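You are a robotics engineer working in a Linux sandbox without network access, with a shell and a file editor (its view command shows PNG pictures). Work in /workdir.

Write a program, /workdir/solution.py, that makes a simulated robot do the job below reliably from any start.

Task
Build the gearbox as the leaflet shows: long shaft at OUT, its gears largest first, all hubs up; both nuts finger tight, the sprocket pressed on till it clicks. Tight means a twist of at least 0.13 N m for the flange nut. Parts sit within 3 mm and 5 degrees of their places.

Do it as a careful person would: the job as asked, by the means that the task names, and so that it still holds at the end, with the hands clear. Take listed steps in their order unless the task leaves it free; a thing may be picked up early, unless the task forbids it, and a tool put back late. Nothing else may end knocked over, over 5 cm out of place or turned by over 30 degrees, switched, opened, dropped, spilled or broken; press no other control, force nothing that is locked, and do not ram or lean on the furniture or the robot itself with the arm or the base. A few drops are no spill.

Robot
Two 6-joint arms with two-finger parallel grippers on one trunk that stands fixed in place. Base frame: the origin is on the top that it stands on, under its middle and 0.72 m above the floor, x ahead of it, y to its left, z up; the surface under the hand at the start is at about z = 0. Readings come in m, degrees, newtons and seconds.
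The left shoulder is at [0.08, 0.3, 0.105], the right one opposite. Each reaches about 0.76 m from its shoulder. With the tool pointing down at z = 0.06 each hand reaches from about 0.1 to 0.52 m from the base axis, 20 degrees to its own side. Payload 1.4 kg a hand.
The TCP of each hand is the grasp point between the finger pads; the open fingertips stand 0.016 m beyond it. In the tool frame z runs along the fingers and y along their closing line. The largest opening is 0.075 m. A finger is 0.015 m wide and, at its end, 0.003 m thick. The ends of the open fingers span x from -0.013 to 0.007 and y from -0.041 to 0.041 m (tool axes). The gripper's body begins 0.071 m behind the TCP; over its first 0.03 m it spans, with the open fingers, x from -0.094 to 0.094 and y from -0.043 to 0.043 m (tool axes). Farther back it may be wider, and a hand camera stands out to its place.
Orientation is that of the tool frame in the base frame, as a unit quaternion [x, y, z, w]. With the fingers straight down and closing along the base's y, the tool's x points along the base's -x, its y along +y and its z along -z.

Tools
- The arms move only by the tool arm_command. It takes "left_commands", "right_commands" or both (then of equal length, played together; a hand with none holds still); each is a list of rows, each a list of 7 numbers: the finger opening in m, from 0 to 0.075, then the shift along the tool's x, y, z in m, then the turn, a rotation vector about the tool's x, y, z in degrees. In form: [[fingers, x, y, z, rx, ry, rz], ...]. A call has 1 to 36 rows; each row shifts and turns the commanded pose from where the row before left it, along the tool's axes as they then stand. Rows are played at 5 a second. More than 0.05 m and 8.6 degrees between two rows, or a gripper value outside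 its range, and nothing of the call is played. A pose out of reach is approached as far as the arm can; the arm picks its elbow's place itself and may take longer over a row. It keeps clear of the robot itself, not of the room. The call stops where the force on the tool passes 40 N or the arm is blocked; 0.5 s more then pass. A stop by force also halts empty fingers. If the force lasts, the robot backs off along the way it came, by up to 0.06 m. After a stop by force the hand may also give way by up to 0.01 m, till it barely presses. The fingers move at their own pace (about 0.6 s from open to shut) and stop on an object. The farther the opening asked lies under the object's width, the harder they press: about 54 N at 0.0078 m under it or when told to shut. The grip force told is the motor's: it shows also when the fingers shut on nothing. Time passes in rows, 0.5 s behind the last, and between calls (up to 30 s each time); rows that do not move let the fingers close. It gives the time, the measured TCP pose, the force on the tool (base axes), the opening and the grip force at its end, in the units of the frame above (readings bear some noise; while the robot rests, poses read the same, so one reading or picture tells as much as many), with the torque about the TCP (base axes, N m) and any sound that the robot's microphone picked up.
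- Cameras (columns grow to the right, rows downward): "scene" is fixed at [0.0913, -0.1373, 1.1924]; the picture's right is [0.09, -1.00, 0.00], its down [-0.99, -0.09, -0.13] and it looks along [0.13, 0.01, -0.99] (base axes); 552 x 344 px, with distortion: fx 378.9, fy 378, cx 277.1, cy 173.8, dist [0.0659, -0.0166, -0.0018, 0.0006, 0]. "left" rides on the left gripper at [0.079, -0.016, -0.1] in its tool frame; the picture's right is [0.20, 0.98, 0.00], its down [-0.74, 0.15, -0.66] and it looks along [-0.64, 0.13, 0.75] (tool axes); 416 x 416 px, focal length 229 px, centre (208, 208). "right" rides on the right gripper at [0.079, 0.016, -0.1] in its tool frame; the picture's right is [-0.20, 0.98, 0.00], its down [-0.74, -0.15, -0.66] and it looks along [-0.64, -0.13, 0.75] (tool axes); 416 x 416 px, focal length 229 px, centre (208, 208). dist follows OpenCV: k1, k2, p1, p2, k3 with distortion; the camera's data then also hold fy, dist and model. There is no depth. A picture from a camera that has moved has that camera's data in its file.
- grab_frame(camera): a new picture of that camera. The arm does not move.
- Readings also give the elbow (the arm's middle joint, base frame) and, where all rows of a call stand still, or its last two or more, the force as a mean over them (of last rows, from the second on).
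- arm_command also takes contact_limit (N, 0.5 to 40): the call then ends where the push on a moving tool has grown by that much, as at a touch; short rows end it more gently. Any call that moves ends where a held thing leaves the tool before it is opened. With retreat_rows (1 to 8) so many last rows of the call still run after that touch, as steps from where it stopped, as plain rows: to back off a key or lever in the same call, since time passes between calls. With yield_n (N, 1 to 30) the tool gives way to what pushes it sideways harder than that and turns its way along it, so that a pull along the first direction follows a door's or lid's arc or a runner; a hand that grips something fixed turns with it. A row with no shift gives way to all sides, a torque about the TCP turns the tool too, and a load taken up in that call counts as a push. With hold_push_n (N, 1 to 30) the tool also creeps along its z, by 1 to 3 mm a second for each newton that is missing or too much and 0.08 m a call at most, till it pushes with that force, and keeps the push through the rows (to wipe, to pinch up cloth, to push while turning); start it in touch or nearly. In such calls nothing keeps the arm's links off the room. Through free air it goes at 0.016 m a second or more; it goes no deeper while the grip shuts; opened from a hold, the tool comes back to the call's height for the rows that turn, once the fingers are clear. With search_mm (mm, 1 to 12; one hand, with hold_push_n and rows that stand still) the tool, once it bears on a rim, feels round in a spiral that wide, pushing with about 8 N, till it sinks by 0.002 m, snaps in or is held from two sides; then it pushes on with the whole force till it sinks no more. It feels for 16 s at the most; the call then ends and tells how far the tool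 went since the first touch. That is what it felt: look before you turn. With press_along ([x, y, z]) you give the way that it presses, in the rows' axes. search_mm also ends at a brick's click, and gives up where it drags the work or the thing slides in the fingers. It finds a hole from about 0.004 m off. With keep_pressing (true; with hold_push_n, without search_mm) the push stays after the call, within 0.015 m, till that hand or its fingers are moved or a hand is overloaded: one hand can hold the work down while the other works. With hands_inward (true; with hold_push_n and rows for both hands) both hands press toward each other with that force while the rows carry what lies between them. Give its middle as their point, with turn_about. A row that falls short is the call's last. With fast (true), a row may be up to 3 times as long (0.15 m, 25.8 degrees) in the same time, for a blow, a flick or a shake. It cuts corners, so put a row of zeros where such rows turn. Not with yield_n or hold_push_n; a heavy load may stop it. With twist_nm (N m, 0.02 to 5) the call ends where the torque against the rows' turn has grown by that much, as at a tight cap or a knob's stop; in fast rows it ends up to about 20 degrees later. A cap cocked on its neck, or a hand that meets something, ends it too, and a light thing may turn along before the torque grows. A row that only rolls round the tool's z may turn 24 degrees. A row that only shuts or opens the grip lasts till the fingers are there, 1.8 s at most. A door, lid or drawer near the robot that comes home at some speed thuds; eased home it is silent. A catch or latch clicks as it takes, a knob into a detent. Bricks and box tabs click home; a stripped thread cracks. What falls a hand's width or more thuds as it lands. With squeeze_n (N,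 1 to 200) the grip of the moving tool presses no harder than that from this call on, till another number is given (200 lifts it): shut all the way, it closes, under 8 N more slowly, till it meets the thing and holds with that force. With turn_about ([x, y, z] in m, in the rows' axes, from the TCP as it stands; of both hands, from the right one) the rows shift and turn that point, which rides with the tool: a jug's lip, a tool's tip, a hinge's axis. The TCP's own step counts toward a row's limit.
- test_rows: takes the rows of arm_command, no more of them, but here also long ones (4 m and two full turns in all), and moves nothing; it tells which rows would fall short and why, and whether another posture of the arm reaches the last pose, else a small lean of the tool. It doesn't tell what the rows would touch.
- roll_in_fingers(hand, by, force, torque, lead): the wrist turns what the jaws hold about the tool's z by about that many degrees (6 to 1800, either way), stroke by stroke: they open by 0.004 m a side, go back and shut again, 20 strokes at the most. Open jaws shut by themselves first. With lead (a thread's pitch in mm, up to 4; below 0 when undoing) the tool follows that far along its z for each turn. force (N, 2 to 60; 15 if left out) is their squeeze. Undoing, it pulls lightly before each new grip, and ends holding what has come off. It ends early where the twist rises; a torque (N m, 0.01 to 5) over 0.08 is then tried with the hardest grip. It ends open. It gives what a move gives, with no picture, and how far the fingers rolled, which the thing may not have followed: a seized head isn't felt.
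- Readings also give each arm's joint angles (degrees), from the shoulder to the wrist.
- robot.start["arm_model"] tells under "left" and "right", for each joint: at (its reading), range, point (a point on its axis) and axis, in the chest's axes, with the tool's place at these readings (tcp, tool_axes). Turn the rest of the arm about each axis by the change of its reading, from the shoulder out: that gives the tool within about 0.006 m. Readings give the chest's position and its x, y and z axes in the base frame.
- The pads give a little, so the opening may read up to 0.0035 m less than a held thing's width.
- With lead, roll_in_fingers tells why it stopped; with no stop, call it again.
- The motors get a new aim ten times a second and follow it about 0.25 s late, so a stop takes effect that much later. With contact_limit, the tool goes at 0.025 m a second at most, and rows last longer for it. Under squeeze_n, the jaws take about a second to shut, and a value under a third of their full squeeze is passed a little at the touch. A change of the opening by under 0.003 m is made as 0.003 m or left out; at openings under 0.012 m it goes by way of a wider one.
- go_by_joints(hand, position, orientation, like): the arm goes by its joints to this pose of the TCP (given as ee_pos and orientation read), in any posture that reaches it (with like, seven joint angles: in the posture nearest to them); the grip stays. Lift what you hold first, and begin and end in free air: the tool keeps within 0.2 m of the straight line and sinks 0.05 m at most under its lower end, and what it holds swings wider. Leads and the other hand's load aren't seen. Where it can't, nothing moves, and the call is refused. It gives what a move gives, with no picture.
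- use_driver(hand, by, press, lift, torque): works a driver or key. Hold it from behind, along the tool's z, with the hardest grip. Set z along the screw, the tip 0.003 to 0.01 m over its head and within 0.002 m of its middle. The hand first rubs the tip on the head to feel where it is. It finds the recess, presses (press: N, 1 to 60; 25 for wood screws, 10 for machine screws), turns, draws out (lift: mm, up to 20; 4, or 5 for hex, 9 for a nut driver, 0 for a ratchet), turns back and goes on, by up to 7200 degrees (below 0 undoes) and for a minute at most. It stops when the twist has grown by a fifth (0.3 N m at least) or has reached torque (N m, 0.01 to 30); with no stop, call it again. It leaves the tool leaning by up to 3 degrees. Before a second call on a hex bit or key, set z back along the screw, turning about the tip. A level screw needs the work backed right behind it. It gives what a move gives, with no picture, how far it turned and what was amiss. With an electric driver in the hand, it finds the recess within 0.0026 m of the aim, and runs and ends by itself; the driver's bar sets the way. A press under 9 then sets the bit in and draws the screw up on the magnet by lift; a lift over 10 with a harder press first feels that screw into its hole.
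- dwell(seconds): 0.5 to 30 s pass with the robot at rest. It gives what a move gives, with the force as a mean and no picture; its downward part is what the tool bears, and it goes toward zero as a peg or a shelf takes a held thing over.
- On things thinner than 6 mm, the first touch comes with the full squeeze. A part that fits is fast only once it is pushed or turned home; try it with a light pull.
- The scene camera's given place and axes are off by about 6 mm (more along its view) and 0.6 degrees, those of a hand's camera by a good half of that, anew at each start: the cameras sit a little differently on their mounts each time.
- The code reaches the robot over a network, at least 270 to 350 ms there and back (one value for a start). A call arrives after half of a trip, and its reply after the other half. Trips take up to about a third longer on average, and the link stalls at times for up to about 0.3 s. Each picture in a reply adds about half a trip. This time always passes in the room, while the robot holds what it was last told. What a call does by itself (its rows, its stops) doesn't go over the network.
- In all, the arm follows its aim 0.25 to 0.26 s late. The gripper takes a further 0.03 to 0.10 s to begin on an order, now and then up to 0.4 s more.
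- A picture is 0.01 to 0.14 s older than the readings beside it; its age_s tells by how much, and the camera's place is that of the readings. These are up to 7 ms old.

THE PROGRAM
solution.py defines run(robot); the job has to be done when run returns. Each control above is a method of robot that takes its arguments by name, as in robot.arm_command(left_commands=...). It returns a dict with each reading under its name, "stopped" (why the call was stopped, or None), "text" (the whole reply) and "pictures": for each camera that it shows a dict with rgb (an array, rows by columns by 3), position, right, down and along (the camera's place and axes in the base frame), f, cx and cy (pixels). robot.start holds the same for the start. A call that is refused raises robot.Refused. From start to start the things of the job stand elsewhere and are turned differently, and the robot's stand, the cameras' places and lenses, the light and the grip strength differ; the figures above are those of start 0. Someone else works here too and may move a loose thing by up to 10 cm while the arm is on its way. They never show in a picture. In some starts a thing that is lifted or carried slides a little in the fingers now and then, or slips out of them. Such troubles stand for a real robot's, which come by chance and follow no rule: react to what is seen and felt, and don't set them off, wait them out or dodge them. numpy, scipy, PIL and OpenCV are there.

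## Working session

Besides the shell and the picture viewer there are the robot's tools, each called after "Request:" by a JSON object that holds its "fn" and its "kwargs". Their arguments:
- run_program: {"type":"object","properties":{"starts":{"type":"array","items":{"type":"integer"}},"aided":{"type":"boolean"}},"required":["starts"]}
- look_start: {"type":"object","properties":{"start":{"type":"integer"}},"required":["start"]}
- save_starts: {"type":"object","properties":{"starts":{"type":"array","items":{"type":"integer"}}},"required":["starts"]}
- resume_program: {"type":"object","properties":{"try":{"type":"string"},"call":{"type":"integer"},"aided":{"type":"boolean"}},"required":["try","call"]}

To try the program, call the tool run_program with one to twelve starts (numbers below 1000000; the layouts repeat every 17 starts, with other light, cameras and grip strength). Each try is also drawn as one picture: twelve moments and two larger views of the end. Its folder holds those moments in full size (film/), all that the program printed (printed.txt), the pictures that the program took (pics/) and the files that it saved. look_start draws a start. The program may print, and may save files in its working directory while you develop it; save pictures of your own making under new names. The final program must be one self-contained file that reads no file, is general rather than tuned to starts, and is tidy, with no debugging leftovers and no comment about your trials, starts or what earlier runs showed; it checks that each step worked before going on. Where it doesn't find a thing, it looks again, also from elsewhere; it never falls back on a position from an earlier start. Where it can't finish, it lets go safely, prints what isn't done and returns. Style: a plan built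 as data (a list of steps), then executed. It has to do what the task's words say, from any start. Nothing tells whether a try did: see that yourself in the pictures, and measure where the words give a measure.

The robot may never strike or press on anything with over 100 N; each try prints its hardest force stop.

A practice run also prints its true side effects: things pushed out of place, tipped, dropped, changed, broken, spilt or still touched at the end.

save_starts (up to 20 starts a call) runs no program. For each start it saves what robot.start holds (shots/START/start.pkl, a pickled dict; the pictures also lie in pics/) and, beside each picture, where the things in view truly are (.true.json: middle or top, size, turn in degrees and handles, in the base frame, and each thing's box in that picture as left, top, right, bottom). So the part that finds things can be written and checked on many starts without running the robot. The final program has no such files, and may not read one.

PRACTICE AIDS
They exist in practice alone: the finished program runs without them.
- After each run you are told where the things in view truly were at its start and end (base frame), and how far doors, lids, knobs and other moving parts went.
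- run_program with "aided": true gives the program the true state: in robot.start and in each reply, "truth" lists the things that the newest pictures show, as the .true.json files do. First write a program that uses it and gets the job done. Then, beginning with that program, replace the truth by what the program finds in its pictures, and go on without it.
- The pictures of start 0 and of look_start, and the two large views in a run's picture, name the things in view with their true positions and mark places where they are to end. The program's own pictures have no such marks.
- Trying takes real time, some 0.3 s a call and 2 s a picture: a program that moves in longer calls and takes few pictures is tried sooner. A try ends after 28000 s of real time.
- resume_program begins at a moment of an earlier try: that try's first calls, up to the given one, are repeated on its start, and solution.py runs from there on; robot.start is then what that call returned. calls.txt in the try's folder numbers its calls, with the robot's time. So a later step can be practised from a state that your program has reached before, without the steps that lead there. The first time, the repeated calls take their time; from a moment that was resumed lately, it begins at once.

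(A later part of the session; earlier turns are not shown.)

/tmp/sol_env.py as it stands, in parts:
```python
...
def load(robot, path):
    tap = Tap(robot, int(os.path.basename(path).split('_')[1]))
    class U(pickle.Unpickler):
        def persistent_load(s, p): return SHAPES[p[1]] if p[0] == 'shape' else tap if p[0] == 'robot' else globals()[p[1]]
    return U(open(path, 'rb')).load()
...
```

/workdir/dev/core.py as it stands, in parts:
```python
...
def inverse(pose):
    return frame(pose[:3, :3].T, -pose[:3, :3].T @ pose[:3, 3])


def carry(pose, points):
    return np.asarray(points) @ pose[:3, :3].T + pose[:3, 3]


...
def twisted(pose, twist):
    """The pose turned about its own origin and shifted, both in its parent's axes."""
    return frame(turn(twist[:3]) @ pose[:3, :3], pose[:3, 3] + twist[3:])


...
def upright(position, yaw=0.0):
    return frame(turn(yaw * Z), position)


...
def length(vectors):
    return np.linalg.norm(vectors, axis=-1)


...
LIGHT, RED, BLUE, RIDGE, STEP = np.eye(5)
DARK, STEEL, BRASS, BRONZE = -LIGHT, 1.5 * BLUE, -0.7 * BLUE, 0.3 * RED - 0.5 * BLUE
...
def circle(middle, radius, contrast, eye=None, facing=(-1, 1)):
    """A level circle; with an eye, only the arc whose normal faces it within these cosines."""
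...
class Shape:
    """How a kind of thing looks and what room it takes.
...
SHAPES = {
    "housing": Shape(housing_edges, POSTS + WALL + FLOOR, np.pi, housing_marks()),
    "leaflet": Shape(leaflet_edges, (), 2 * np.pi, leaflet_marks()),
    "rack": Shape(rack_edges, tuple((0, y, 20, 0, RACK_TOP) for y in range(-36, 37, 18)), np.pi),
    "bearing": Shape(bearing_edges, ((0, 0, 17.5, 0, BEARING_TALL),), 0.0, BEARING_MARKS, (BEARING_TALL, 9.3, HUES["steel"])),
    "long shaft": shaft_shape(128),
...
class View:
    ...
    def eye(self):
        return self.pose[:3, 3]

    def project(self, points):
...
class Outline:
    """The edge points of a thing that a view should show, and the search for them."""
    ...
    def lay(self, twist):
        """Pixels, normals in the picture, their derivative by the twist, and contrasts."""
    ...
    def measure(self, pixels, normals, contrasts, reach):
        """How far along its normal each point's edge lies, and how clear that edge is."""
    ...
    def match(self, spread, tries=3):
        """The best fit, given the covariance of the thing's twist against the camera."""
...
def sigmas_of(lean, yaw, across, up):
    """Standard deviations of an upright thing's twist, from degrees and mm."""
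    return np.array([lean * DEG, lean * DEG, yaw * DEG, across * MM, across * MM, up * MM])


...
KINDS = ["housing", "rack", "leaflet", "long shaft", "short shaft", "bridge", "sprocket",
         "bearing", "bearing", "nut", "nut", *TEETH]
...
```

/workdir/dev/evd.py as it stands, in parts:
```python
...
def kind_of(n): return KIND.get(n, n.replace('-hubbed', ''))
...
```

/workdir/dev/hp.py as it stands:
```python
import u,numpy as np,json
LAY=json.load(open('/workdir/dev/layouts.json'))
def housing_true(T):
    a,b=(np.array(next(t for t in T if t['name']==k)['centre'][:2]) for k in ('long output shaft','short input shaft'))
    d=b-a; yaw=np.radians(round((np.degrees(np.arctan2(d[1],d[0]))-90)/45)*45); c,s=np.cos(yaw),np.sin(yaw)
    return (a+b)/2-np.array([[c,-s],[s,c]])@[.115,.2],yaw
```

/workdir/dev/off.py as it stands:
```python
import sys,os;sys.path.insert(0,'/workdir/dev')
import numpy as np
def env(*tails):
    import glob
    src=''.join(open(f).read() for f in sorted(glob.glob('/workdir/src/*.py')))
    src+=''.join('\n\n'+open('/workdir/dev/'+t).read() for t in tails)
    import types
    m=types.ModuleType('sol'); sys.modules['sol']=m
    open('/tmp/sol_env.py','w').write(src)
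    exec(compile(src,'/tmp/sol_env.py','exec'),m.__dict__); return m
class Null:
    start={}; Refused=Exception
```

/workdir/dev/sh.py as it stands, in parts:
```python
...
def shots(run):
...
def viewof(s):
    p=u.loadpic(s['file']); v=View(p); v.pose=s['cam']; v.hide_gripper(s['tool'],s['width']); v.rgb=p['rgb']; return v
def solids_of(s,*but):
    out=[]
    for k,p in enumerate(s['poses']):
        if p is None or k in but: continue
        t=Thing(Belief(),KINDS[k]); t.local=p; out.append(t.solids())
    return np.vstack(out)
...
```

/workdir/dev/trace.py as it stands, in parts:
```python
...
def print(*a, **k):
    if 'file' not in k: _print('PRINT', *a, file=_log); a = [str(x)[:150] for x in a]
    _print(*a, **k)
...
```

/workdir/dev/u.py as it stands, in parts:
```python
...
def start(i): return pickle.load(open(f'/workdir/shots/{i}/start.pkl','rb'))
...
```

Request:
{"fn": "run_program", "kwargs": {"starts": [8,11,1,14,13,3], "aided": true}}

```text
start 8: the program ran to its end; ended at 1393 s after 658 calls; force stops 0; side effects: none; picture: runs/019_start8/film.png
truly, at the start (base frame, m): ball bearing middle [0.516, 0.235, 0.006], turned -165.0 degrees; short input shaft middle [0.51, 0.388, 0.059], turned -90.0 degrees; ball bearing middle [0.404, 0.345, 0.006], turned -112.0 degrees; long output shaft middle [0.51, 0.332, 0.07], turned -90.0 degrees; small red-hubbed gear middle [0.225, 0.36, 0.01], turned -116.0 degrees; large red-hubbed gear middle [0.284, -0.083, 0.01], turned -109.0 degrees; small yellow-hubbed gear middle [0.351, 0.458, 0.01], turned -151.0 degrees; large yellow-hubbed gear middle [0.118, 0.013, 0.01], turned 79.0 degrees; large blue-hubbed gear middle [0.232, 0.447, 0.01], turned 46.0 degrees; small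 blue-hubbed gear middle [0.39, -0.068, 0.01], turned -39.0 degrees; large green-hubbed gear middle [0.306, 0.308, 0.01], turned -87.0 degrees; small green-hubbed gear middle [0.379, 0.014, 0.01], turned 134.0 degrees; bearing bridge middle [0.25, 0.132, 0.006], turned 82.0 degrees; flange nut middle [0.512, 0.111, 0.006], turned -123.0 degrees; flange nut middle [0.559, 0.127, 0.006], turned 4.0 degrees; drive sprocket middle [0.555, -0.238, 0.008], turned 158.0 degrees
truly, at the end (base frame, m): ball bearing middle [0.395, 0.185, 0.022], turned 131.0 degrees; short input shaft middle [0.395, 0.185, 0.067], turned 159.0 degrees; long output shaft middle [0.395, 0.135, 0.078], turned -94.0 degrees; small red-hubbed gear middle [0.395, 0.185, 0.041], turned -137.0 degrees; large red-hubbed gear middle [0.395, 0.135, 0.041], turned -57.0 degrees; small yellow-hubbed gear middle [0.395, 0.185, 0.06], turned -141.0 degrees; large yellow-hubbed gear middle [0.395, 0.135, 0.06], turned 176.0 degrees; large blue-hubbed gear middle [0.395, 0.185, 0.079], turned 35.0 degrees; small blue-hubbed gear middle [0.395, 0.135, 0.079], turned -28.0 degrees; large green-hubbed gear middle [0.395, 0.185, 0.098], turned -124.0 degrees; small green-hubbed gear middle [0.395, 0.135, 0.098], turned -177.0 degrees; bearing bridge middle [0.395, 0.16, 0.115], turned 90.0 degrees; flange nut middle [0.395, 0.248, 0.127], turned -52.0 degrees; flange nut middle [0.395, 0.072, 0.127], turned -80.0 degrees; drive sprocket middle [0.395, 0.135, 0.132], turned -130.0 degrees; clogged filter element middle [0.365, -0.805, 0.038], turned -90.0 degrees
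large red gear on the OUT side: the left arm was stopped: stopped in row 5 (left hand): the held thing left the tool; the commanded pose is now the me
The gearbox is built.

start 11: the program ran to its end; ended at 1667 s after 521 calls; force stops 0; side effects: none; picture: runs/019_start11/film.png
truly, at the start (base frame, m): ball bearing middle [0.231, 0.408, 0.006], turned 125.0 degrees; short input shaft middle [0.46, 0.338, 0.059], turned -90.0 degrees; ball bearing middle [0.463, 0.205, 0.006], turned 80.0 degrees; long output shaft middle [0.46, 0.282, 0.07], turned -90.0 degrees; small red-hubbed gear middle [0.153, 0.162, 0.01], turned -125.0 degrees; large red-hubbed gear middle [0.188, -0.236, 0.01], turned -35.0 degrees; small yellow-hubbed gear middle [0.338, 0.422, 0.01], turned -88.0 degrees; large yellow-hubbed gear middle [0.129, -0.024, 0.01], turned -29.0 degrees; large blue-hubbed gear middle [0.183, 0.327, 0.01], turned 94.0 degrees; small blue-hubbed gear middle [0.399, -0.247, 0.01], turned 23.0 degrees; large green-hubbed gear middle [0.378, 0.289, 0.01], turned -161.0 degrees; small green-hubbed gear middle [0.258, -0.077, 0.01], turned 180.0 degrees; bearing bridge middle [0.407, -0.084, 0.006], turned -90.0 degrees; flange nut middle [0.459, 0.114, 0.006], turned -135.0 degrees; flange nut middle [0.403, -0.312, 0.006], turned -16.0 degrees; drive sprocket middle [0.588, -0.154, 0.008], turned 101.0 degrees
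truly, at the end (base frame, m): ball bearing middle [0.345, 0.085, 0.022], turned 132.0 degrees; short input shaft middle [0.344, 0.135, 0.067], turned -165.0 degrees; ball bearing middle [0.345, 0.135, 0.022], turned 178.0 degrees; long output shaft middle [0.345, 0.085, 0.078], turned -120.0 degrees; small red-hubbed gear middle [0.153, 0.162, 0.01], turned -125.0 degrees; large red-hubbed gear middle [0.188, -0.236, 0.01], turned -35.0 degrees; small yellow-hubbed gear middle [0.338, 0.422, 0.01], turned -88.0 degrees; large yellow-hubbed gear middle [0.129, -0.024, 0.01], turned -29.0 degrees; large blue-hubbed gear middle [0.183, 0.327, 0.01], turned 94.0 degrees; small blue-hubbed gear middle [0.399, -0.247, 0.01], turned 23.0 degrees; large green-hubbed gear middle [0.378, 0.289, 0.01], turned -161.0 degrees; small green-hubbed gear middle [0.258, -0.077, 0.01], turned 180.0 degrees; bearing bridge middle [0.407, -0.084, 0.006], turned -90.0 degrees; flange nut middle [0.459, 0.114, 0.006], turned -135.0 degrees; flange nut middle [0.403, -0.312, 0.006], turned -16.0 degrees; drive sprocket middle [0.588, -0.154, 0.008], turned 101.0 degrees
long shaft on the OUT side: the long shaft is not at its place
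long shaft on the OUT side: found no long shaft
long shaft on the OUT side: found no long shaft
long shaft on the OUT side: found no long shaft
long shaft on the OUT side: found no long shaft
long shaft on the OUT side: found no long shaft
long shaft on the OUT side: found no long shaft
long shaft on the OUT side: found no long shaft
gave up on the long shaft on the OUT side
Not done: long shaft on the OUT side, small red gear on the IN side, large red gear on the OUT side, small yellow gear on the IN side, large yellow ge

start 1: the program ran to its end; ended at 1333 s after 646 calls; force stops 0; side effects: none; picture: runs/019_start1/film.png
truly, at the start (base frame, m): ball bearing middle [0.493, 0.189, 0.006], turned -162.0 degrees; short input shaft middle [0.51, -0.012, 0.059], turned -90.0 degrees; ball bearing middle [0.519, -0.181, 0.006], turned 48.0 degrees; long output shaft middle [0.51, -0.068, 0.07], turned -90.0 degrees; small red-hubbed gear middle [0.175, -0.01, 0.01], turned 73.0 degrees; large red-hubbed gear middle [0.341, -0.628, 0.01], turned -23.0 degrees; small yellow-hubbed gear middle [0.393, 0.052, 0.01], turned -96.0 degrees; large yellow-hubbed gear middle [0.257, -0.534, 0.01], turned 89.0 degrees; large blue-hubbed gear middle [0.309, 0.111, 0.01], turned 17.0 degrees; small blue-hubbed gear middle [0.357, -0.54, 0.01], turned 82.0 degrees; large green-hubbed gear middle [0.311, -0.088, 0.01], turned -148.0 degrees; small green-hubbed gear middle [0.424, -0.461, 0.01], turned -119.0 degrees; bearing bridge middle [0.279, -0.306, 0.006], turned 102.0 degrees; flange nut middle [0.482, -0.261, 0.006], turned 174.0 degrees; flange nut middle [0.407, -0.38, 0.006], turned -158.0 degrees; drive sprocket middle [0.492, -0.382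, 0.008], turned -9.0 degrees
truly, at the end (base frame, m): ball bearing middle [0.395, -0.215, 0.022], turned 65.0 degrees; short input shaft middle [0.395, -0.215, 0.067], turned -72.0 degrees; long output shaft middle [0.395, -0.265, 0.078], turned -95.0 degrees; small red-hubbed gear middle [0.395, -0.215, 0.041], turned 40.0 degrees; large red-hubbed gear middle [0.395, -0.265, 0.041], turned 27.0 degrees; small yellow-hubbed gear middle [0.395, -0.215, 0.06], turned -139.0 degrees; large yellow-hubbed gear middle [0.395, -0.265, 0.06], turned 144.0 degrees; large blue-hubbed gear middle [0.395, -0.215, 0.079], turned -49.0 degrees; small blue-hubbed gear middle [0.395, -0.265, 0.079], turned 151.0 degrees; large green-hubbed gear middle [0.395, -0.215, 0.098], turned 180.0 degrees; bearing bridge middle [0.395, -0.24, 0.115], turned -90.0 degrees; flange nut middle [0.395, -0.328, 0.127], turned 69.0 degrees; flange nut middle [0.395, -0.152, 0.127], turned -18.0 degrees; drive sprocket middle [0.395, -0.265, 0.131], turned -12.0 degrees; points carton middle [0.155, 0.7, 0.01], turned -82.0 degrees; label feeder middle [0.346, 0.69, 0.038], turned -90.0 degrees
The gearbox is built.

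start 14: the program ran to its end; ended at 536 s after 224 calls; force stops 0; side effects: gb bearing0 is still touched; picture: runs/019_start14/film.png
truly, at the start (base frame, m): ball bearing middle [0.498, 0.456, 0.006], turned 122.0 degrees; short input shaft middle [0.564, 0.197, 0.059], turned -135.0 degrees; ball bearing middle [0.647, 0.392, 0.006], turned -17.0 degrees; long output shaft middle [0.525, 0.157, 0.07], turned -135.0 degrees; small red-hubbed gear middle [0.361, 0.279, 0.01], turned 77.0 degrees; large red-hubbed gear middle [-0.087, 0.081, 0.01], turned -71.0 degrees; small yellow-hubbed gear middle [0.532, 0.37, 0.01], turned 152.0 degrees; large yellow-hubbed gear middle [0.1, 0.126, 0.01], turned -53.0 degrees; large blue-hubbed gear middle [0.421, 0.362, 0.01], turned 38.0 degrees; small blue-hubbed gear middle [0.163, -0.141, 0.01], turned 148.0 degrees; large green-hubbed gear middle [0.458, 0.249, 0.01], turned 97.0 degrees; small green-hubbed gear middle [0.162, 0.002, 0.01], turned -56.0 degrees; bearing bridge middle [0.229, 0.352, 0.006], turned -16.0 degrees; flange nut middle [0.117, 0.044, 0.006], turned -80.0 degrees; flange nut middle [0.208, 0.143, 0.006], turned -159.0 degrees; drive sprocket middle [0.327, -0.053, 0.008], turned -83.0 degrees
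truly, at the end (base frame, m): ball bearing middle [0.306, 0.099, 0.154], turned 97.0 degrees; short input shaft middle [0.564, 0.197, 0.059], turned -135.0 degrees; ball bearing middle [0.647, 0.392, 0.006], turned -17.0 degrees; long output shaft middle [0.525, 0.157, 0.07], turned -135.0 degrees; small red-hubbed gear middle [0.361, 0.279, 0.01], turned 77.0 degrees; large red-hubbed gear middle [-0.087, 0.081, 0.01], turned -71.0 degrees; small yellow-hubbed gear middle [0.532, 0.37, 0.01], turned 152.0 degrees; large yellow-hubbed gear middle [0.1, 0.126, 0.01], turned -53.0 degrees; large blue-hubbed gear middle [0.421, 0.362, 0.01], turned 38.0 degrees; small blue-hubbed gear middle [0.163, -0.141, 0.01], turned 148.0 degrees; large green-hubbed gear middle [0.458, 0.249, 0.01], turned 97.0 degrees; small green-hubbed gear middle [0.162, 0.002, 0.01], turned -56.0 degrees; bearing bridge middle [0.229, 0.352, 0.006], turned -16.0 degrees; flange nut middle [0.117, 0.044, 0.006], turned -80.0 degrees; flange nut middle [0.208, 0.143, 0.006], turned -159.0 degrees; drive sprocket middle [0.327, -0.053, 0.008], turned -83.0 degrees
bearing on the OUT side: the bearing does not go in
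bearing on the OUT side: the bearing does not go in
bearing on the OUT side: found no place to put the bearing down
bearing on the OUT side: found no place to put the bearing down
bearing on the OUT side: found no place to put the bearing down
bearing on the OUT side: found no place to put the bearing down
bearing on the OUT side: found no place to put the bearing down
bearing on the OUT side: found no place to put the bearing down
gave up on the bearing on the OUT side
found no place to put the bearing down
Not done: bearing on the OUT side, bearing on the IN side, short shaft on the IN side, long shaft on the OUT side, small red gear on the IN side, larg

start 13: the program ran to its end; ended at 373 s after 146 calls; force stops 0; side effects: none; picture: runs/019_start13/film.png
truly, at the start (base frame, m): ball bearing middle [0.34, 0.162, 0.006], turned -58.0 degrees; short input shaft middle [0.298, 0.069, 0.059], turned -45.0 degrees; ball bearing middle [0.111, 0.141, 0.006], turned -146.0 degrees; long output shaft middle [0.338, 0.03, 0.07], turned -45.0 degrees; small red-hubbed gear middle [0.178, -0.178, 0.01], turned 73.0 degrees; large red-hubbed gear middle [0.477, -0.555, 0.01], turned 172.0 degrees; small yellow-hubbed gear middle [0.142, 0.032, 0.01], turned 110.0 degrees; large yellow-hubbed gear middle [0.417, -0.458, 0.01], turned 87.0 degrees; large blue-hubbed gear middle [0.109, -0.076, 0.01], turned -76.0 degrees; small blue-hubbed gear middle [0.645, -0.394, 0.01], turned -56.0 degrees; large green-hubbed gear middle [0.274, -0.022, 0.01], turned -39.0 degrees; small green-hubbed gear middle [0.556, -0.35, 0.01], turned -29.0 degrees; bearing bridge middle [0.323, -0.283, 0.006], turned 137.0 degrees; flange nut middle [0.62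, -0.187, 0.006], turned 151.0 degrees; drive sprocket middle [0.536, -0.208, 0.008], turned -71.0 degrees; leaflet middle [0.599, 0.028, 0.133], turned -46.0 degrees
truly, at the end (base frame, m): ball bearing middle [0.34, 0.162, 0.006], turned -58.0 degrees; short input shaft middle [0.298, 0.069, 0.059], turned -45.0 degrees; ball bearing middle [0.111, 0.141, 0.006], turned -146.0 degrees; long output shaft middle [0.338, 0.03, 0.07], turned -45.0 degrees; small red-hubbed gear middle [0.178, -0.178, 0.01], turned 73.0 degrees; large red-hubbed gear middle [0.477, -0.555, 0.01], turned 172.0 degrees; small yellow-hubbed gear middle [0.142, 0.032, 0.01], turned 110.0 degrees; large yellow-hubbed gear middle [0.417, -0.458, 0.01], turned 87.0 degrees; large blue-hubbed gear middle [0.109, -0.076, 0.01], turned -76.0 degrees; small blue-hubbed gear middle [0.645, -0.394, 0.01], turned -56.0 degrees; large green-hubbed gear middle [0.274, -0.022, 0.01], turned -39.0 degrees; small green-hubbed gear middle [0.556, -0.35, 0.01], turned -29.0 degrees; bearing bridge middle [0.323, -0.283, 0.006], turned 137.0 degrees; flange nut middle [0.247, -0.288, 0.006], turned 68.0 degrees; flange nut middle [0.62, -0.187, 0.006], turned 151.0 degrees; drive sprocket middle [0.536, -0.208, 0.008], turned -71.0 degrees
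bearing on the OUT side: the right arm was stopped: right hand out of reach, approached as far as the arm can
bearing on the OUT side: the right arm was stopped: right hand out of reach, approached as far as the arm can
bearing on the OUT side: the right arm was stopped: right hand out of reach, approached as far as the arm can
bearing on the OUT side: the right arm was stopped: right hand out of reach, approached as far as the arm can
bearing on the OUT side: the right arm was stopped: right hand out of reach, approached as far as the arm can
bearing on the OUT side: the right arm was stopped: right hand out of reach, approached as far as the arm can
bearing on the OUT side: the right arm was stopped: right hand out of reach, approached as far as the arm can
bearing on the OUT side: the right arm was stopped: right hand out of reach, approached as far as the arm can
gave up on the bearing on the OUT side
Not done: bearing on the OUT side, bearing on the IN side, short shaft on the IN side, long shaft on the OUT side, small red gear on the IN side, larg

start 3: the program ran to its end; ended at 435 s after 173 calls; force stops 0; side effects: gb bearing0 is still touched; picture: runs/019_start3/film.png
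truly, at the start (base frame, m): ball bearing middle [0.193, 0.467, 0.006], turned -170.0 degrees; short input shaft middle [0.46, 0.338, 0.059], turned -90.0 degrees; ball bearing middle [0.466, 0.414, 0.006], turned 169.0 degrees; long output shaft middle [0.46, 0.282, 0.07], turned -90.0 degrees; small red-hubbed gear middle [0.203, 0.158, 0.01], turned -15.0 degrees; large red-hubbed gear middle [0.025, -0.108, 0.01], turned -39.0 degrees; small yellow-hubbed gear middle [0.357, 0.436, 0.01], turned -135.0 degrees; large yellow-hubbed gear middle [0.203, -0.054, 0.01], turned 179.0 degrees; large blue-hubbed gear middle [0.241, 0.377, 0.01], turned -30.0 degrees; small blue-hubbed gear middle [0.323, -0.161, 0.01], turned 129.0 degrees; large green-hubbed gear middle [0.371, 0.28, 0.01], turned -44.0 degrees; small green-hubbed gear middle [0.349, -0.058, 0.01], turned -20.0 degrees; bearing bridge middle [0.128, 0.102, 0.006], turned 95.0 degrees; flange nut middle [0.18, -0.206, 0.006], turned -113.0 degrees; flange nut middle [0.246, 0.106, 0.006], turned -172.0 degrees; leaflet middle [0.624, 0.159, 0.133], turned -87.0 degrees
truly, at the end (base frame, m): ball bearing middle [0.349, 0.088, 0.152], turned -178.0 degrees; short input shaft middle [0.46, 0.338, 0.059], turned -90.0 degrees; ball bearing middle [0.466, 0.414, 0.006], turned 169.0 degrees; small red-hubbed gear middle [0.203, 0.158, 0.01], turned -15.0 degrees; large red-hubbed gear middle [0.025, -0.108, 0.01], turned -39.0 degrees; small yellow-hubbed gear middle [0.357, 0.436, 0.01], turned -135.0 degrees; large yellow-hubbed gear middle [0.203, -0.054, 0.01], turned 179.0 degrees; large blue-hubbed gear middle [0.241, 0.377, 0.01], turned -30.0 degrees; small blue-hubbed gear middle [0.323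, -0.161, 0.01], turned 129.0 degrees; large green-hubbed gear middle [0.371, 0.28, 0.01], turned -44.0 degrees; small green-hubbed gear middle [0.349, -0.058, 0.01], turned -20.0 degrees; bearing bridge middle [0.128, 0.102, 0.006], turned 95.0 degrees; flange nut middle [0.18, -0.206, 0.006], turned -113.0 degrees; flange nut middle [0.246, 0.106, 0.006], turned -172.0 degrees; drive sprocket middle [0.58, -0.16, 0.008], turned -99.0 degrees; leaflet middle [0.624, 0.159, 0.133], turned -87.0 degrees
bearing on the OUT side: the bearing does not go in
bearing on the OUT side: found no place to put the bearing down
bearing on the OUT side: found no place to put the bearing down
bearing on the OUT side: found no place to put the bearing down
bearing on the OUT side: found no place to put the bearing down
bearing on the OUT side: found no place to put the bearing down
bearing on the OUT side: found no place to put the bearing down
bearing on the OUT side: found no place to put the bearing down
gave up on the bearing on the OUT side
found no place to put the bearing down
Not done: bearing on the OUT side, bearing on the IN side, short shaft on the IN side, long shaft on the OUT side, small red gear on the IN side, larg
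```

```bash
cd /workdir && for s in 8 1; do sed -n '/== sprocket/,$p' runs/019_start$s/log.txt | grep -v "look\|^[a-z]" | cut -c1-200 | tail -14; done; grep -h "stroke" runs/019_start8/log.txt | awk 'NR<4||(NR>13&&NR<24)' | cut -c1-100
```

```text
  605 put_down [260.   0.   0.]
  617 close_on left sprocket w 26.5 tilt 10 yaw -60 at [262.6  -0.8   0.3]
  629 push aim 132.7 got [  0.3   0.5  40.1  -0.7 -25.2 131.3] F [ 0.4 -0.8 -0.1]
  press 0 [ -0.6  -0.4  40.   -0.5 -25.3 126.5] [ 1.5 -1.2  3.8] [0.03, 0.02, 0.01]  None [True] true [395. 135.] z[124. 141.] tilt 1 yaw -127.0
  press 6 [ -1.   -0.8  40.   -0.6 -25.2 126.3] [ 0.9 -0.6  5.2] [0.14, 0.05, 0.01]  None [True] true [395. 135.] z[124. 140.] tilt 1 yaw -127.0
  press 12 [ -1.7  -1.4  39.9   0.1 -24.9 126.2] [0.1 0.  7.1] [0.15, 0.13, 0.02]  None [True] true [395. 135.] z[124. 140.] tilt 0 yaw -127.0
  press 18 [ -2.   -1.7  39.8  -0.2 -25.4 125.9] [-0.6 -0.5 10.7] [0.12, 0.15, 0.0]  None [True] true [395. 135.] z[124. 140.] tilt 0 yaw -127.0
  press 24 [ -2.6  -2.2  39.8   0.1 -25.5 125.9] [-0.7  0.5 12.1] [0.08, 0.17, 0.0]  None [True] true [395. 135.] z[125. 140.] tilt 0 yaw -128.0
  press 30 [ -2.9  -2.5  40.    0.6 -24.7 125.7] [-0.1 -0.3 15.9] [0.08, 0.16, -0.01]  None [False] true [395. 135.] z[124. 140.] tilt 0 yaw -128.0
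  press 36 [ -3.5  -3.   39.8   0.5 -25.5 125.5] [-1.   1.2 17.3] [0.13, 0.15, 0.02]  None [False] true [395. 135.] z[124. 140.] tilt 0 yaw -129.0
  press 42 [ -4.   -3.7  39.9   0.3 -25.9 125.5] [-1.8  0.6 19.1] [0.15, 0.24, -0.04]  None [False] true [395. 135.] z[124. 140.] tilt 1 yaw -129.0
  press 48 [ -4.5  -4.   39.8   0.5 -26.4 125.2] [-2.5  2.7 22.8] [0.12, 0.3, 0.0]  None [False] true [395. 135.] z[124. 140.] tilt 1 yaw -129.0
  651 lies_home False
PRINT The gearbox is built.
== sprocket on the OUT side 1262.3 call 599
  608 close_on right sprocket w 26.6 tilt 15 yaw 15 at [ 507.8 -360.6    0.8]
  620 push aim 132.8 got [ -0.1  -0.2 -13.5   0.6 -25.  134.3] F [2.5 0.5 0.4]
  press 0 [ -0.1  -0.3 -13.5   0.7 -25.1 125. ] [ 2.1 -0.1  1.3] [0.01, 0.02, 0.01]  None [True] true [ 395. -265.] z[125. 140.] tilt 0 yaw -14.0
  press 6 [  0.2  -1.1 -13.5   0.9 -25.2 124.7] [1.1 0.  3.8] [0.02, 0.06, -0.01]  None [True] true [ 395. -265.] z[124. 140.] tilt 0 yaw -14.0
  press 12 [  0.6  -2.2 -13.6   1.6 -25.4 125.1] [0.4 0.2 7. ] [0.08, 0.04, 0.02]  None [True] true [ 395. -265.] z[124. 140.] tilt 0 yaw -13.0
  press 18 [  0.5  -2.4 -13.4   1.6 -24.6 124.8] [0.6 0.2 9.9] [0.11, 0.04, -0.03]  None [True] true [ 395. -265.] z[124. 140.] tilt 0 yaw -13.0
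  press 24 [  0.8  -3.5 -13.5   2.  -24.9 124.5] [-2.3 -1.  11.1] [0.14, -0.01, -0.01]  None [True] true [ 395. -265.] z[124. 140.] tilt 0 yaw -13.0
  press 30 [  0.9  -4.1 -13.6   2.9 -25.  124.5] [-1.7  0.2 15.9] [0.05, 0.03, -0.03]  None [True] true [ 396. -265.] z[124. 140.] tilt 0 yaw -12.0
  press 36 [  1.   -4.8 -13.6   2.9 -25.  124.3] [-3.2 -0.3 15.1] [0.07, 0.02, -0.03]  None [False] true [ 396. -265.] z[124. 140.] tilt 0 yaw -12.0
   ~~ 635 {'heard': 'snap'} None [ 403.2 -246.9  145.5]
  press 42 [  1.2  -5.2 -13.7   3.  -25.1 123.4] [-3.2 -0.3 19.4] [0.07, -0.01, -0.05] {'heard': 'snap'} None [False] true [ 396. -265.] z[123. 139.] tilt 0 yaw -12.0
  640 lies_home False
PRINT The gearbox is built.
  435 stroke True turned 119 stop False h 129.5 T [0.0, -0.03, 0.02]
  439 stroke True turned 118 stop False h 129.6 T [0.0, -0.07, 0.03]
  442 stroke True turned 120 stop False h 129.1 T [0.03, -0.04, 0.03]
  478 stroke True turned 119 stop False h 123.9 T [0.05, -0.05, 0.04]
  481 stroke True turned 120 stop False h 123.4 T [0.03, -0.02, 0.01]
  484 stroke True turned 120 stop False h 122.9 T [0.04, -0.06, 0.06]
  487 stroke True turned 120 stop False h 122.5 T [0.05, -0.02, 0.03]
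  491 stroke True turned 66 stop True h 122.0 T [-0.01, 0.09, -0.03]
  495 stroke True turned 4 stop True h 121.7 T [-0.02, 0.0, -0.01]
  524 stroke True turned 120 stop False h 129.5 T [0.0, -0.02, 0.05]
  528 stroke True turned 121 stop False h 129.7 T [-0.02, -0.03, 0.04]
  531 stroke True turned 120 stop False h 129.2 T [-0.01, -0.05, 0.01]
  534 stroke True turned 120 stop False h 128.7 T [-0.01, -0.02, 0.02]
```

```bash
cd /workdir && for s in 3 14; do sed -n '/== bearing/,$p' runs/019_start$s/log.txt | head -22 | cut -c1-190; done; echo; sed -n '/== bearing/,$p' runs/019_start13/log.txt | head -9 | cut -c1-250
```

```text
== bearing on the OUT side 297.2 call 82
  84 look l32 [True] bearing [   0.1   -0.1    1.6 -152.8  358.1    0.4] at [196.6 465.3   0.1] true [193. 467.] z[ 0. 11.] tilt 0 yaw -170.0
  87 look l33 [True] bearing [   0.2   -0.1    1.6 -152.8  357.9    0.6] at [196.5 465.    0.3] true [193. 467.] z[ 0. 11.] tilt 0 yaw -170.0
  89 close_on left bearing w 33.4 tilt 0 yaw 45 at [196.3 465.2   0.3]
  91 look l34 [True] bearing [  1.2  -0.6  -8.1  -0.8 -19.5  41.9] at [338.2  83.3  41.6] true [345.  91.] z[39. 51.] tilt 2 yaw -179.0
  95 look l35 [True] bearing [ -0.2   0.5  -7.6  -1.5 -25.   28.2] at [337.4  77.6  27.9] true [345.  86.] z[25. 37.] tilt 1 yaw -178.0
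  99 look l36 [True] bearing [ -0.3  -0.2  -7.5   1.4 -26.1  29.4] at [340.4  76.4  29.1] true [348.  85.] z[27. 38.] tilt 0 yaw -178.0
  102 look l37 [True] bearing [  0.2   0.   -7.5   0.6 -24.3  29.5] at [339.6  78.1  29.2] true [347.  87.] z[26. 38.] tilt 1 yaw -178.0
  103 push aim 17.5 got [ -0.1  -0.4  -7.5   1.2 -25.4  26.5] F [ 0.9 -0.8  3.9]
  104 push aim 16.5 got [ -0.4  -0.7  -7.7   1.2 -25.9  26.4] F [ 0.1 -0.4  2.4]
  106 look l38 [True] bearing [  0.   -0.1  -7.6   0.4 -24.2  33.7] at [339.4  78.1  33.4] true [347.  87.] z[31. 42.] tilt 1 yaw -178.0
  110 look l39 [True] bearing [  0.   -0.1  -7.6  -0.3 -24.   29.4] at [338.8  78.3  29.1] true [346.  87.] z[26. 38.] tilt 1 yaw -178.0
  113 look l40 [True] bearing [ -0.    0.   -7.5   1.  -24.6  29.6] at [340.1  77.6  29.2] true [347.  86.] z[26. 38.] tilt 1 yaw -178.0
  115 look l41 [True] bearing [ -0.    0.   -7.5   1.  -24.7  29.6] at [340.1  77.5  29.2] true [348.  86.] z[26. 38.] tilt 1 yaw -178.0
  116 push aim 17.5 got [ -0.2   0.   -7.4   1.5 -25.8  26.8] F [ 1.4 -1.2  6. ]
  117 push aim 16.5 got [ -0.5  -0.5  -7.6   0.8 -26.8  26.3] F [ 2.1 -0.4  5.4]
  119 look l42 [True] bearing [  0.1  -0.1  -7.6   0.4 -24.1  32.4] at [339.5  78.2  32.1] true [347.  87.] z[29. 41.] tilt 1 yaw -178.0
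  123 look l43 [True] bearing [  0.1  -0.1  -7.5   1.  -24.4  29.5] at [340.1  77.8  29.2] true [348.  87.] z[26. 38.] tilt 1 yaw -178.0
  125 look l44 [True] bearing [  0.1  -0.1  -7.5   0.9 -24.4  29.5] at [340.   77.8  29.2] true [347.  87.] z[26. 38.] tilt 1 yaw -178.0
  127 look l45 [True] bearing [  0.1  -0.1  -7.5   0.9 -24.4  29.5] at [340.   77.9  29.1] true [347.  87.] z[26. 38.] tilt 1 yaw -178.0
  128 push aim 17.5 got [ -0.1  -0.3  -7.5   0.6 -25.9  27.2] F [2.1 0.  6.4]
  129 push aim 16.5 got [ -0.7  -0.5  -7.7   0.7 -26.3  26.8] F [0.6 0.3 5.4]
== bearing on the OUT side 311.3 call 79
  81 look l31 [True] bearing [  -0.1    0.    46.1 -115.2  365.4    0.1] at [493.8 450.1  -0.1] true [498. 456.] z[ 0. 11.] tilt 0 yaw 122.0
  83 look l32 [True] bearing [  -0.1    0.    46.1 -115.1  365.3    0.1] at [493.7 450.   -0.1] true [498. 456.] z[ 0. 11.] tilt 0 yaw 122.0
  89 close_on left bearing w 33.6 tilt 5 yaw 15 at [493.7 450.2  -0.1]
  92 look l33 [True] bearing [  0.9  -0.4  29.8  -3.  -22.2  43.4] at [292.2 100.2  43.2] true [305. 103.] z[40. 52.] tilt 1 yaw 106.0
  94 look l34 [True] bearing [  0.3  -0.   29.7  -0.4 -23.9  29.7] at [292.7  97.2  29.5] true [306. 100.] z[27. 38.] tilt 1 yaw 106.0
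  97 look l35 [True] bearing [ -0.1   0.1  30.2  -0.6 -24.8  28.9] at [291.9  96.7  28.7] true [306. 100.] z[26. 37.] tilt 1 yaw 106.0
  98 push aim 17.6 got [ -0.4  -0.1  30.4  -0.  -26.4  23.2] F [-0.6 -1.   6. ]
  99 push aim 16.6 got [ -0.5  -0.1  30.2  -0.1 -26.5  23.2] F [ 0.5 -0.4  5. ]
  101 look l36 [True] bearing [ -0.5   0.7  30.3  -4.6 -26.9  27.6] at [287.7  98.   27.4] true [301. 101.] z[24. 36.] tilt 1 yaw 106.0
  105 look l37 [True] bearing [  0.1   0.1  30.4  -1.1 -24.   29. ] at [292.2  97.5  28.8] true [306. 101.] z[26. 38.] tilt 1 yaw 106.0
  108 look l38 [True] bearing [  0.1   0.1  30.2  -0.6 -23.9  29.9] at [292.6  97.2  29.8] true [306. 100.] z[27. 39.] tilt 1 yaw 106.0
  111 look l39 [True] bearing [ -0.1   0.   29.9  -0.6 -24.5  29.3] at [292.2  96.8  29.1] true [306. 100.] z[26. 38.] tilt 1 yaw 106.0
  112 push aim 17.6 got [ -0.2  -0.1  29.8  -0.3 -25.6  23.3] F [ 0.4 -0.6  4.6]
  113 push aim 16.6 got [ -0.3  -0.3  29.6  -0.3 -25.9  23.3] F [-0.1  0.   4.4]
  115 look l40 [True] bearing [ -0.3   0.2  29.5  -2.5 -26.6  29.3] at [289.4  96.7  29.1] true [303. 100.] z[26. 38.] tilt 1 yaw 105.0
  119 look l41 [True] bearing [ -0.2   0.   30.   -1.4 -25.8  29.1] at [290.7  96.4  28.9] true [304. 100.] z[26. 38.] tilt 1 yaw 106.0
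  122 look l42 [True] bearing [ -0.2  -0.   30.   -1.3 -25.7  29.2] at [290.9  96.5  29.1] true [304.  99.] z[26. 38.] tilt 1 yaw 106.0
  124 look l43 [True] bearing [ -0.2  -0.   30.1  -1.  -25.6  29.5] at [291.1  96.3  29.3] true [305.  99.] z[26. 38.] tilt 1 yaw 106.0
  125 push aim 17.6 got [  0.3  -0.4  30.3   2.5 -24.7  27. ] F [0.4 0.7 5.7]
  126 push aim 16.6 got [ -0.   -0.8  30.    2.7 -25.   26.6] F [0.2 0.3 6. ]
  128 look l44 [True] bearing [  0.4   0.2  30.2  -1.6 -24.3  32.3] at [291.7  97.6  32.1] true [305. 101.] z[29. 41.] tilt 1 yaw 106.0

== bearing on the OUT side 181.2 call 78
   ~~ 81 {'right hand out of reach, approached as f': 'row 5 (row 5: the arm would meet the other arm; short by 0.009 m and 1.0 degrees)'} right hand out of reach, approached as far as the arm can [102.  147.2  89. ]
PRINT bearing on the OUT side: the right arm was stopped: right hand out of reach, approached as far as the arm can
  88 look r32 [True] bearing [ -0.1  -0.  -45.1  35.1 413.9   0.1] at [101.7 143.9  -0.1] true [111. 141.] z[ 0. 11.] tilt 0 yaw -146.0
   ~~ 89 {'right hand out of reach, approached as f': 'row 1 (row 1: the arm would meet the other arm; short by 0.013 m and 1.0 degrees)'} right hand out of reach, approached as far as the arm can [102.6 141.2  78.3]
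PRINT bearing on the OUT side: the right arm was stopped: right hand out of reach, approached as far as the arm can
   ~~ 94 {'right hand out of reach, approached as f': 'row 1 (row 1: the arm would meet the other arm; short by 0.01 m and 0.0 degrees)'} right hand out of reach, approached as far as the arm can [102.7 141.6  75.4]
  97 look r33 [True] bearing [ -0.1  -0.  -45.1  35.  413.7   0.1] at [101.7 143.8  -0. ] true [111. 141.] z[ 0. 11.] tilt 0 yaw -146.0
   ~~ 98 {'right hand out of reach, approached as f': 'row 1 (row 1: the arm would meet the other arm; short by 0.012 m and 1.0 degrees)'} right hand out of reach, approached as far as the arm can [101.9 145.   80.1]
```

```bash
cd /workdir/dev && cat > bias.py <<'E'
"""believed minus true place of the held part, in the housing frame, near the housing"""
from sh import *
import hp,collections
from evd import kind_of
for run in sys.argv[1:]:
    T=hp.LAY[str(int(run.split('start')[1])%17)]; H,y=hp.housing_true(T); Ht=upright([*H,0],y); out=collections.defaultdict(list)
    for s in pickle.load(open('/workdir/runs/'+run+'/shots.pkl','rb')):
        k=s.get('held')
        if not k or not dict(s['seen']).get(k): continue
        b=inverse(s['poses'][0])@s['poses'][k]
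        if abs(b[0,3])>.01 or abs(b[1,3])>.1: continue
        c=[carry(inverse(Ht),t['centre']) for t in s['truth'] or [] if kind_of(t['name'])==KINDS[k]]
        mid=carry(b,[0,0,{'long shaft':.064,'short shaft':.053,'sprocket':.0075}.get(KINDS[k],SHAPES[KINDS[k]].tall/2)])
        if c: e=min((mid-x for x in c),key=length); out[KINDS[k]].append(e*1e3)
    print(run,' | '.join('%s %s'%(''.join(w[0] for w in k.split()) if ' ' in k else k[:4],' '.join('%.1f'%x for x in np.mean(v,0))) for k,v in out.items()))
E
python bias.py 019_start{8,1,11,14,3} 016_start{1,11} 015_start{4,15,25}
```

```text
019_start8 bear -0.6 -0.4 1.1 | ss 0.6 0.1 -0.2 | ls 0.6 0.4 -0.5 | srg -0.1 0.3 0.8 | lrg 1.2 0.2 0.5 | syg 0.6 0.7 0.7 | lyg 2.5 1.0 -0.7 | lbg -0.1 -0.4 0.9 | sbg 1.2 -0.1 -0.7 | lgg 1.1 0.1 -0.2 | sgg 0.7 -0.4 -0.1 | brid 0.5 0.3 1.7 | nut 1.4 -0.5 0.6 | spro 0.2 -0.2 1.8
019_start1 bear -0.5 0.5 1.1 | ss -0.6 -0.2 1.1 | ls -0.3 -0.6 1.0 | srg 0.0 -0.4 0.7 | lrg 0.7 -0.2 0.7 | syg 2.9 -0.5 -0.5 | lyg -0.2 -0.1 2.2 | lbg -0.6 0.5 1.9 | sbg 0.5 -0.1 0.0 | lgg 0.0 0.4 1.8 | sgg 0.7 -0.1 0.7 | brid 0.4 0.6 1.8 | nut 1.1 -0.6 0.4 | spro 0.7 -0.3 1.4
019_start11 bear 0.7 -0.0 -0.0 | ss 1.4 -0.1 -0.7 | ls 0.5 -0.2 0.1
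019_start14 bear -1.4 -0.9 2.7
019_start3 bear -1.5 -1.0 3.0
016_start1 bear 0.6 -0.1 0.4 | ss -1.0 -0.2 1.2 | ls -0.4 -0.1 0.7 | srg 0.0 0.0 0.5 | lrg 0.8 0.1 0.6 | syg 2.4 -0.7 -0.5 | lyg -0.4 -0.2 1.6 | lbg -0.2 0.4 1.3 | sbg 1.0 0.2 -0.4 | lgg 1.5 -0.2 0.3 | sgg 1.3 0.4 -0.5 | brid 0.8 0.2 1.5 | nut 5.4 1.3 -2.1
016_start11 bear 0.8 -0.4 0.0 | ss 1.3 -0.3 -0.1 | ls 1.4 0.3 -0.3 | srg -0.3 -0.4 1.5 | lrg 0.4 0.7 1.0 | syg -0.3 -1.1 1.4 | lyg 0.0 0.1 1.2 | lbg 0.4 -0.2 0.6 | sbg -0.1 0.7 1.2 | lgg 0.6 -0.2 0.3 | sgg 0.1 0.6 0.4 | brid 0.4 1.3 2.1 | nut 6.8 -1.4 -2.2
015_start4 bear 0.8 -0.0 1.0 | ss 0.8 0.4 1.5 | ls 0.5 0.6 0.9 | brid 1.3 -1.4 -0.3 | nut 1.4 0.5 0.2 | spro -0.0 0.1 0.9
015_start15 bear 1.0 -0.2 0.3 | ss -0.3 0.7 1.4 | ls -2.9 1.7 2.4 | brid 0.9 0.3 1.2
015_start25 bear -0.3 -0.9 1.6 | ss -0.0 0.2 1.0 | ls 0.5 0.4 1.3 | brid 0.4 -0.0 2.1 | nut 2.5 1.7 -0.9 | spro -0.4 0.8 1.6
```

```bash
cd /workdir/dev && python sh.py 3 52 4 019_start3:37:7:0 019_start14:35:7:0 019_start11:26:7:0 019_start3:37:7:n 019_start14:35:7:n 019_start11:26:7:n; sed -n '/== bearing/,$p' ../runs/019_start11/log.txt | head -8 | cut -c1-150; sed -n '/== long shaft/,$p' ../runs/019_start11/log.txt | head -22 | tail -10| cut -c1-150
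```

```text
== bearing on the OUT side 149.1 call 43
  45 look l18 [True] bearing [   0.    -0.1   -0.2 -113.8  299.8    0.4] at [234.5 415.1   0.3] true [231. 408.] z[ 0. 11.] tilt 0 yaw 125.0
  48 look l19 [True] bearing [   0.1   -0.1   -0.3 -113.7  299.4    0.5] at [234.3 414.8   0.4] true [231. 408.] z[ 0. 11.] tilt 0 yaw 125.0
  50 close_on left bearing w 33.8 tilt 0 yaw 30 at [234.2 415.1   0.4]
  52 look l20 [True] bearing [  0.9  -1.3   7.8   1.  -19.5  44.2] at [350.1  96.6  44.1] true [345.  90.] z[44. 55.] tilt 1 yaw 132.0
  56 look l21 [True] bearing [  0.4   0.    7.3  -0.6 -23.1  28.4] at [348.5  93.   28.3] true [344.  87.] z[28. 39.] tilt 0 yaw 132.0
  60 look l22 [True] bearing [ -0.3   0.4   7.   -1.3 -25.8  28.6] at [347.8  90.3  28.5] true [343.  84.] z[28. 39.] tilt 1 yaw 132.0
  64 look l23 [True] bearing [  0.1   0.3   7.1  -1.1 -24.6  28.4] at [348.1  91.5  28.3] true [343.  85.] z[28. 39.] tilt 1 yaw 132.0
   !! 147 lies_home the long shaft is not at its place
PRINT long shaft on the OUT side: the long shaft is not at its place
  153 look l48 [] 
  153 adopt bridge True [410.9 -80.4]
  153 adopt nut True [462.9 119.6]
  155 look l49 [] 
  157 look l50 [] 
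  157 adopt large green gear True [381.5 291.4]
  159 look l51 [] 
  161 look l52 [] 
```

View /workdir/v/b.png

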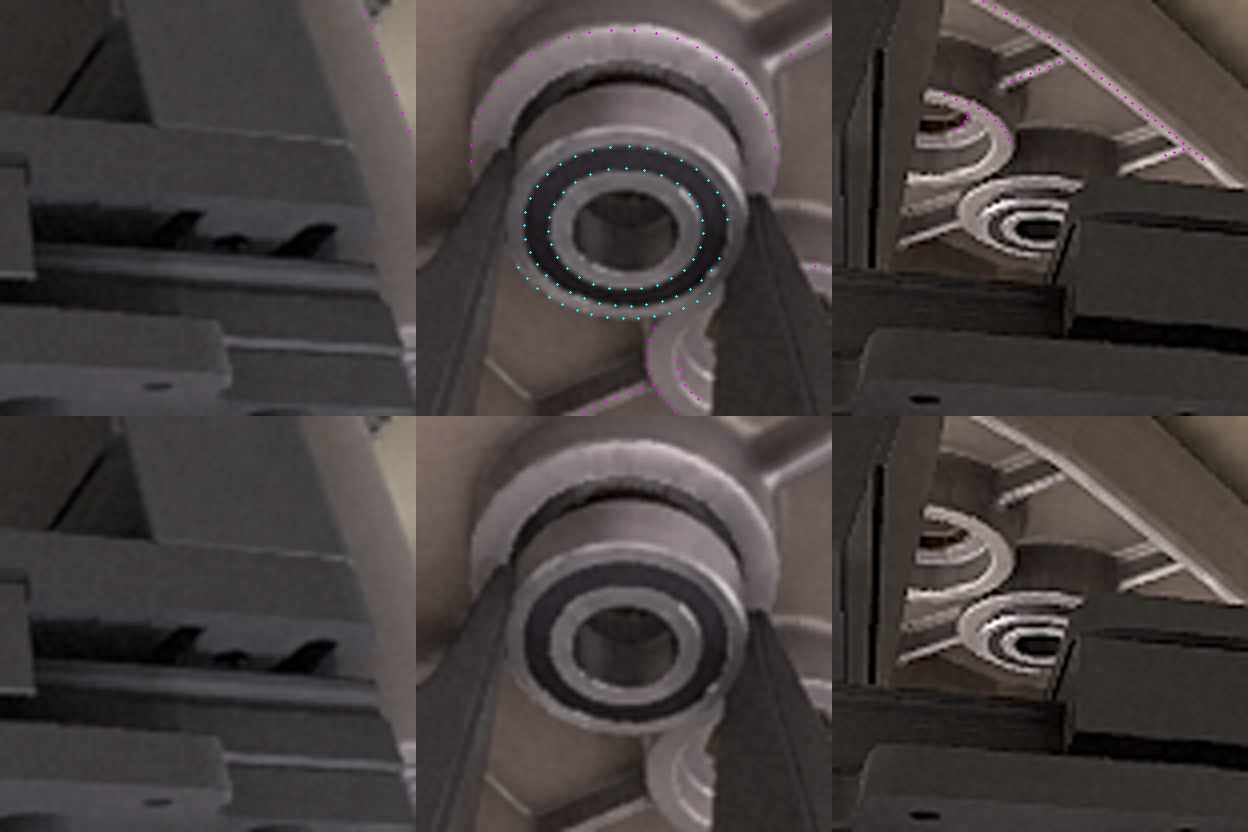

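```bash
cd /workdir/dev && cat > t13.py <<'E'
from sh import *
import hp,collections
from evd import kind_of
for run in sys.argv[1:]:
    T=hp.LAY[str(int(run.split('start')[1])%17)]; H,y=hp.housing_true(T); Ht=upright([*H,0],y); out=[]
    for s in shots(run):
        k=s.get('held')
        if k not in (7,8) or not dict(s['seen']).get(k): continue
        b=inverse(s['poses'][0])@s['poses'][k]
        if abs(b[0,3])>.01 or abs(b[1,3])>.1: continue
        c=[carry(inverse(Ht),t['centre']) for t in s['truth'] if kind_of(t['name'])=='bearing']
        x=min(c,key=lambda x:length(x-b[:3,3]))-.0055*Z
        v=viewof(s); m=Outline(v,SHAPES['housing'],s['poses'][0],solids_of(s,0)).match(np.diag(sigmas_of(1,1,3,3)**2))
        Hp=twisted(s['poses'][0],m.twist); P=s['poses'][k]
        d_true=length(carry(Hp,x+.011*Z)-v.eye); d_bel=length(carry(P,.011*Z)-v.eye)
        row=[d_true*1e3,d_bel*1e3,(length(carry(Hp,x)-v.eye)-length(carry(s['poses'][0],x)-v.eye))*1e3]
        for r,con,f in ((14.45,DARK,(-1,1)),(11.05,LIGHT,(-1,1)),(17.2,STEEL,(-1,0)),(7.7,DARK,(-1,1))):
            o=Outline(v,Shape(lambda eye:circle(11*Z,r,con,eye,f)),P,[]); px,n,der,cs=o.lay(np.zeros(6)); off,cl=o.measure(px,n,cs,2)
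            rad=np.einsum('ni,nij,nj->n',n,der[:,:,3:],(lambda a:a/length(a)[:,None])(np.linalg.lstsq(der[0,:,3:5],(px-v.project(carry(P,.011*Z))).T,rcond=None)[0].T@np.eye(3)[:2]))
            row.append((r+np.median((off/rad)[cl>.3])*1e3)*d_true/d_bel)
        out.append(row)
    print(run,len(out),np.median(out,0).round(2))
E
python t13.py 019_start{8,1,11,14,3} 016_start{1,11} 015_start{4,15,25} 2>&1 | grep -v Warn
```

```text
019_start8 12 [137.67 135.82   0.02  14.66  11.15  17.51   7.53]
019_start1 4 [133.74 132.56  -0.    14.59  11.13  17.47   7.52]
019_start11 8 [140.8  141.35  -0.25  14.43  10.95  17.24   7.35]
019_start14 28 [134.22 131.14  -0.01  14.79  11.32  17.76   7.55]
019_start3 16 [135.07 131.48   0.1   14.81  11.45  18.     7.67]
016_start1 7 [132.44 133.15  -0.52  14.4   11.02  17.14   7.45]
016_start11 7 [139.36 140.48  -0.33  14.36  10.95  17.13   7.37]
015_start4 8 [129.61 129.2   -0.21  14.4   11.18  17.38   7.22]
015_start15 7 [133.97 134.03  -0.24  14.33  11.22  17.39   7.32]
015_start25 6 [141.13 140.31  -0.07  14.59  11.02  17.24   7.55]
```

```bash
cd /workdir/dev && python - <<'E'
import u,numpy as np
for i in (8,1,11,14,3,4,15,13,9,0):
    s=u.start(i)['pictures']
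    print(i,[{k:(np.round(v,3).tolist() if not isinstance(v,str) else v) for k,v in s[c].items() if k in('f','fy','cx','cy','dist','model')} for c in ('left','right')], s['scene'].get('model'))
E
python sh.py 2 208 1.5 019_start3:37:0:8 019_start14:35:0:7
```

```text
8 [{'f': 229.1, 'cx': 208.0, 'cy': 208.0}, {'f': 229.1, 'cx': 208.0, 'cy': 208.0}] radial
1 [{'f': 229.1, 'cx': 208.0, 'cy': 208.0}, {'f': 229.1, 'cx': 208.0, 'cy': 208.0}] radial
11 [{'f': 229.1, 'cx': 208.0, 'cy': 208.0}, {'f': 229.1, 'cx': 208.0, 'cy': 208.0}] radial
14 [{'f': 229.1, 'cx': 208.0, 'cy': 208.0}, {'f': 229.1, 'cx': 208.0, 'cy': 208.0}] radial
3 [{'f': 229.1, 'cx': 208.0, 'cy': 208.0}, {'f': 229.1, 'cx': 208.0, 'cy': 208.0}] radial
4 [{'f': 229.1, 'cx': 208.0, 'cy': 208.0}, {'f': 229.1, 'cx': 208.0, 'cy': 208.0}] radial
15 [{'f': 229.1, 'cx': 208.0, 'cy': 208.0}, {'f': 229.1, 'cx': 208.0, 'cy': 208.0}] radial
13 [{'f': 229.1, 'cx': 208.0, 'cy': 208.0}, {'f': 229.1, 'cx': 208.0, 'cy': 208.0}] radial
9 [{'f': 229.1, 'cx': 208.0, 'cy': 208.0}, {'f': 229.1, 'cx': 208.0, 'cy': 208.0}] radial
0 [{'f': 229.1, 'cx': 208.0, 'cy': 208.0}, {'f': 229.1, 'cx': 208.0, 'cy': 208.0}] radial
```

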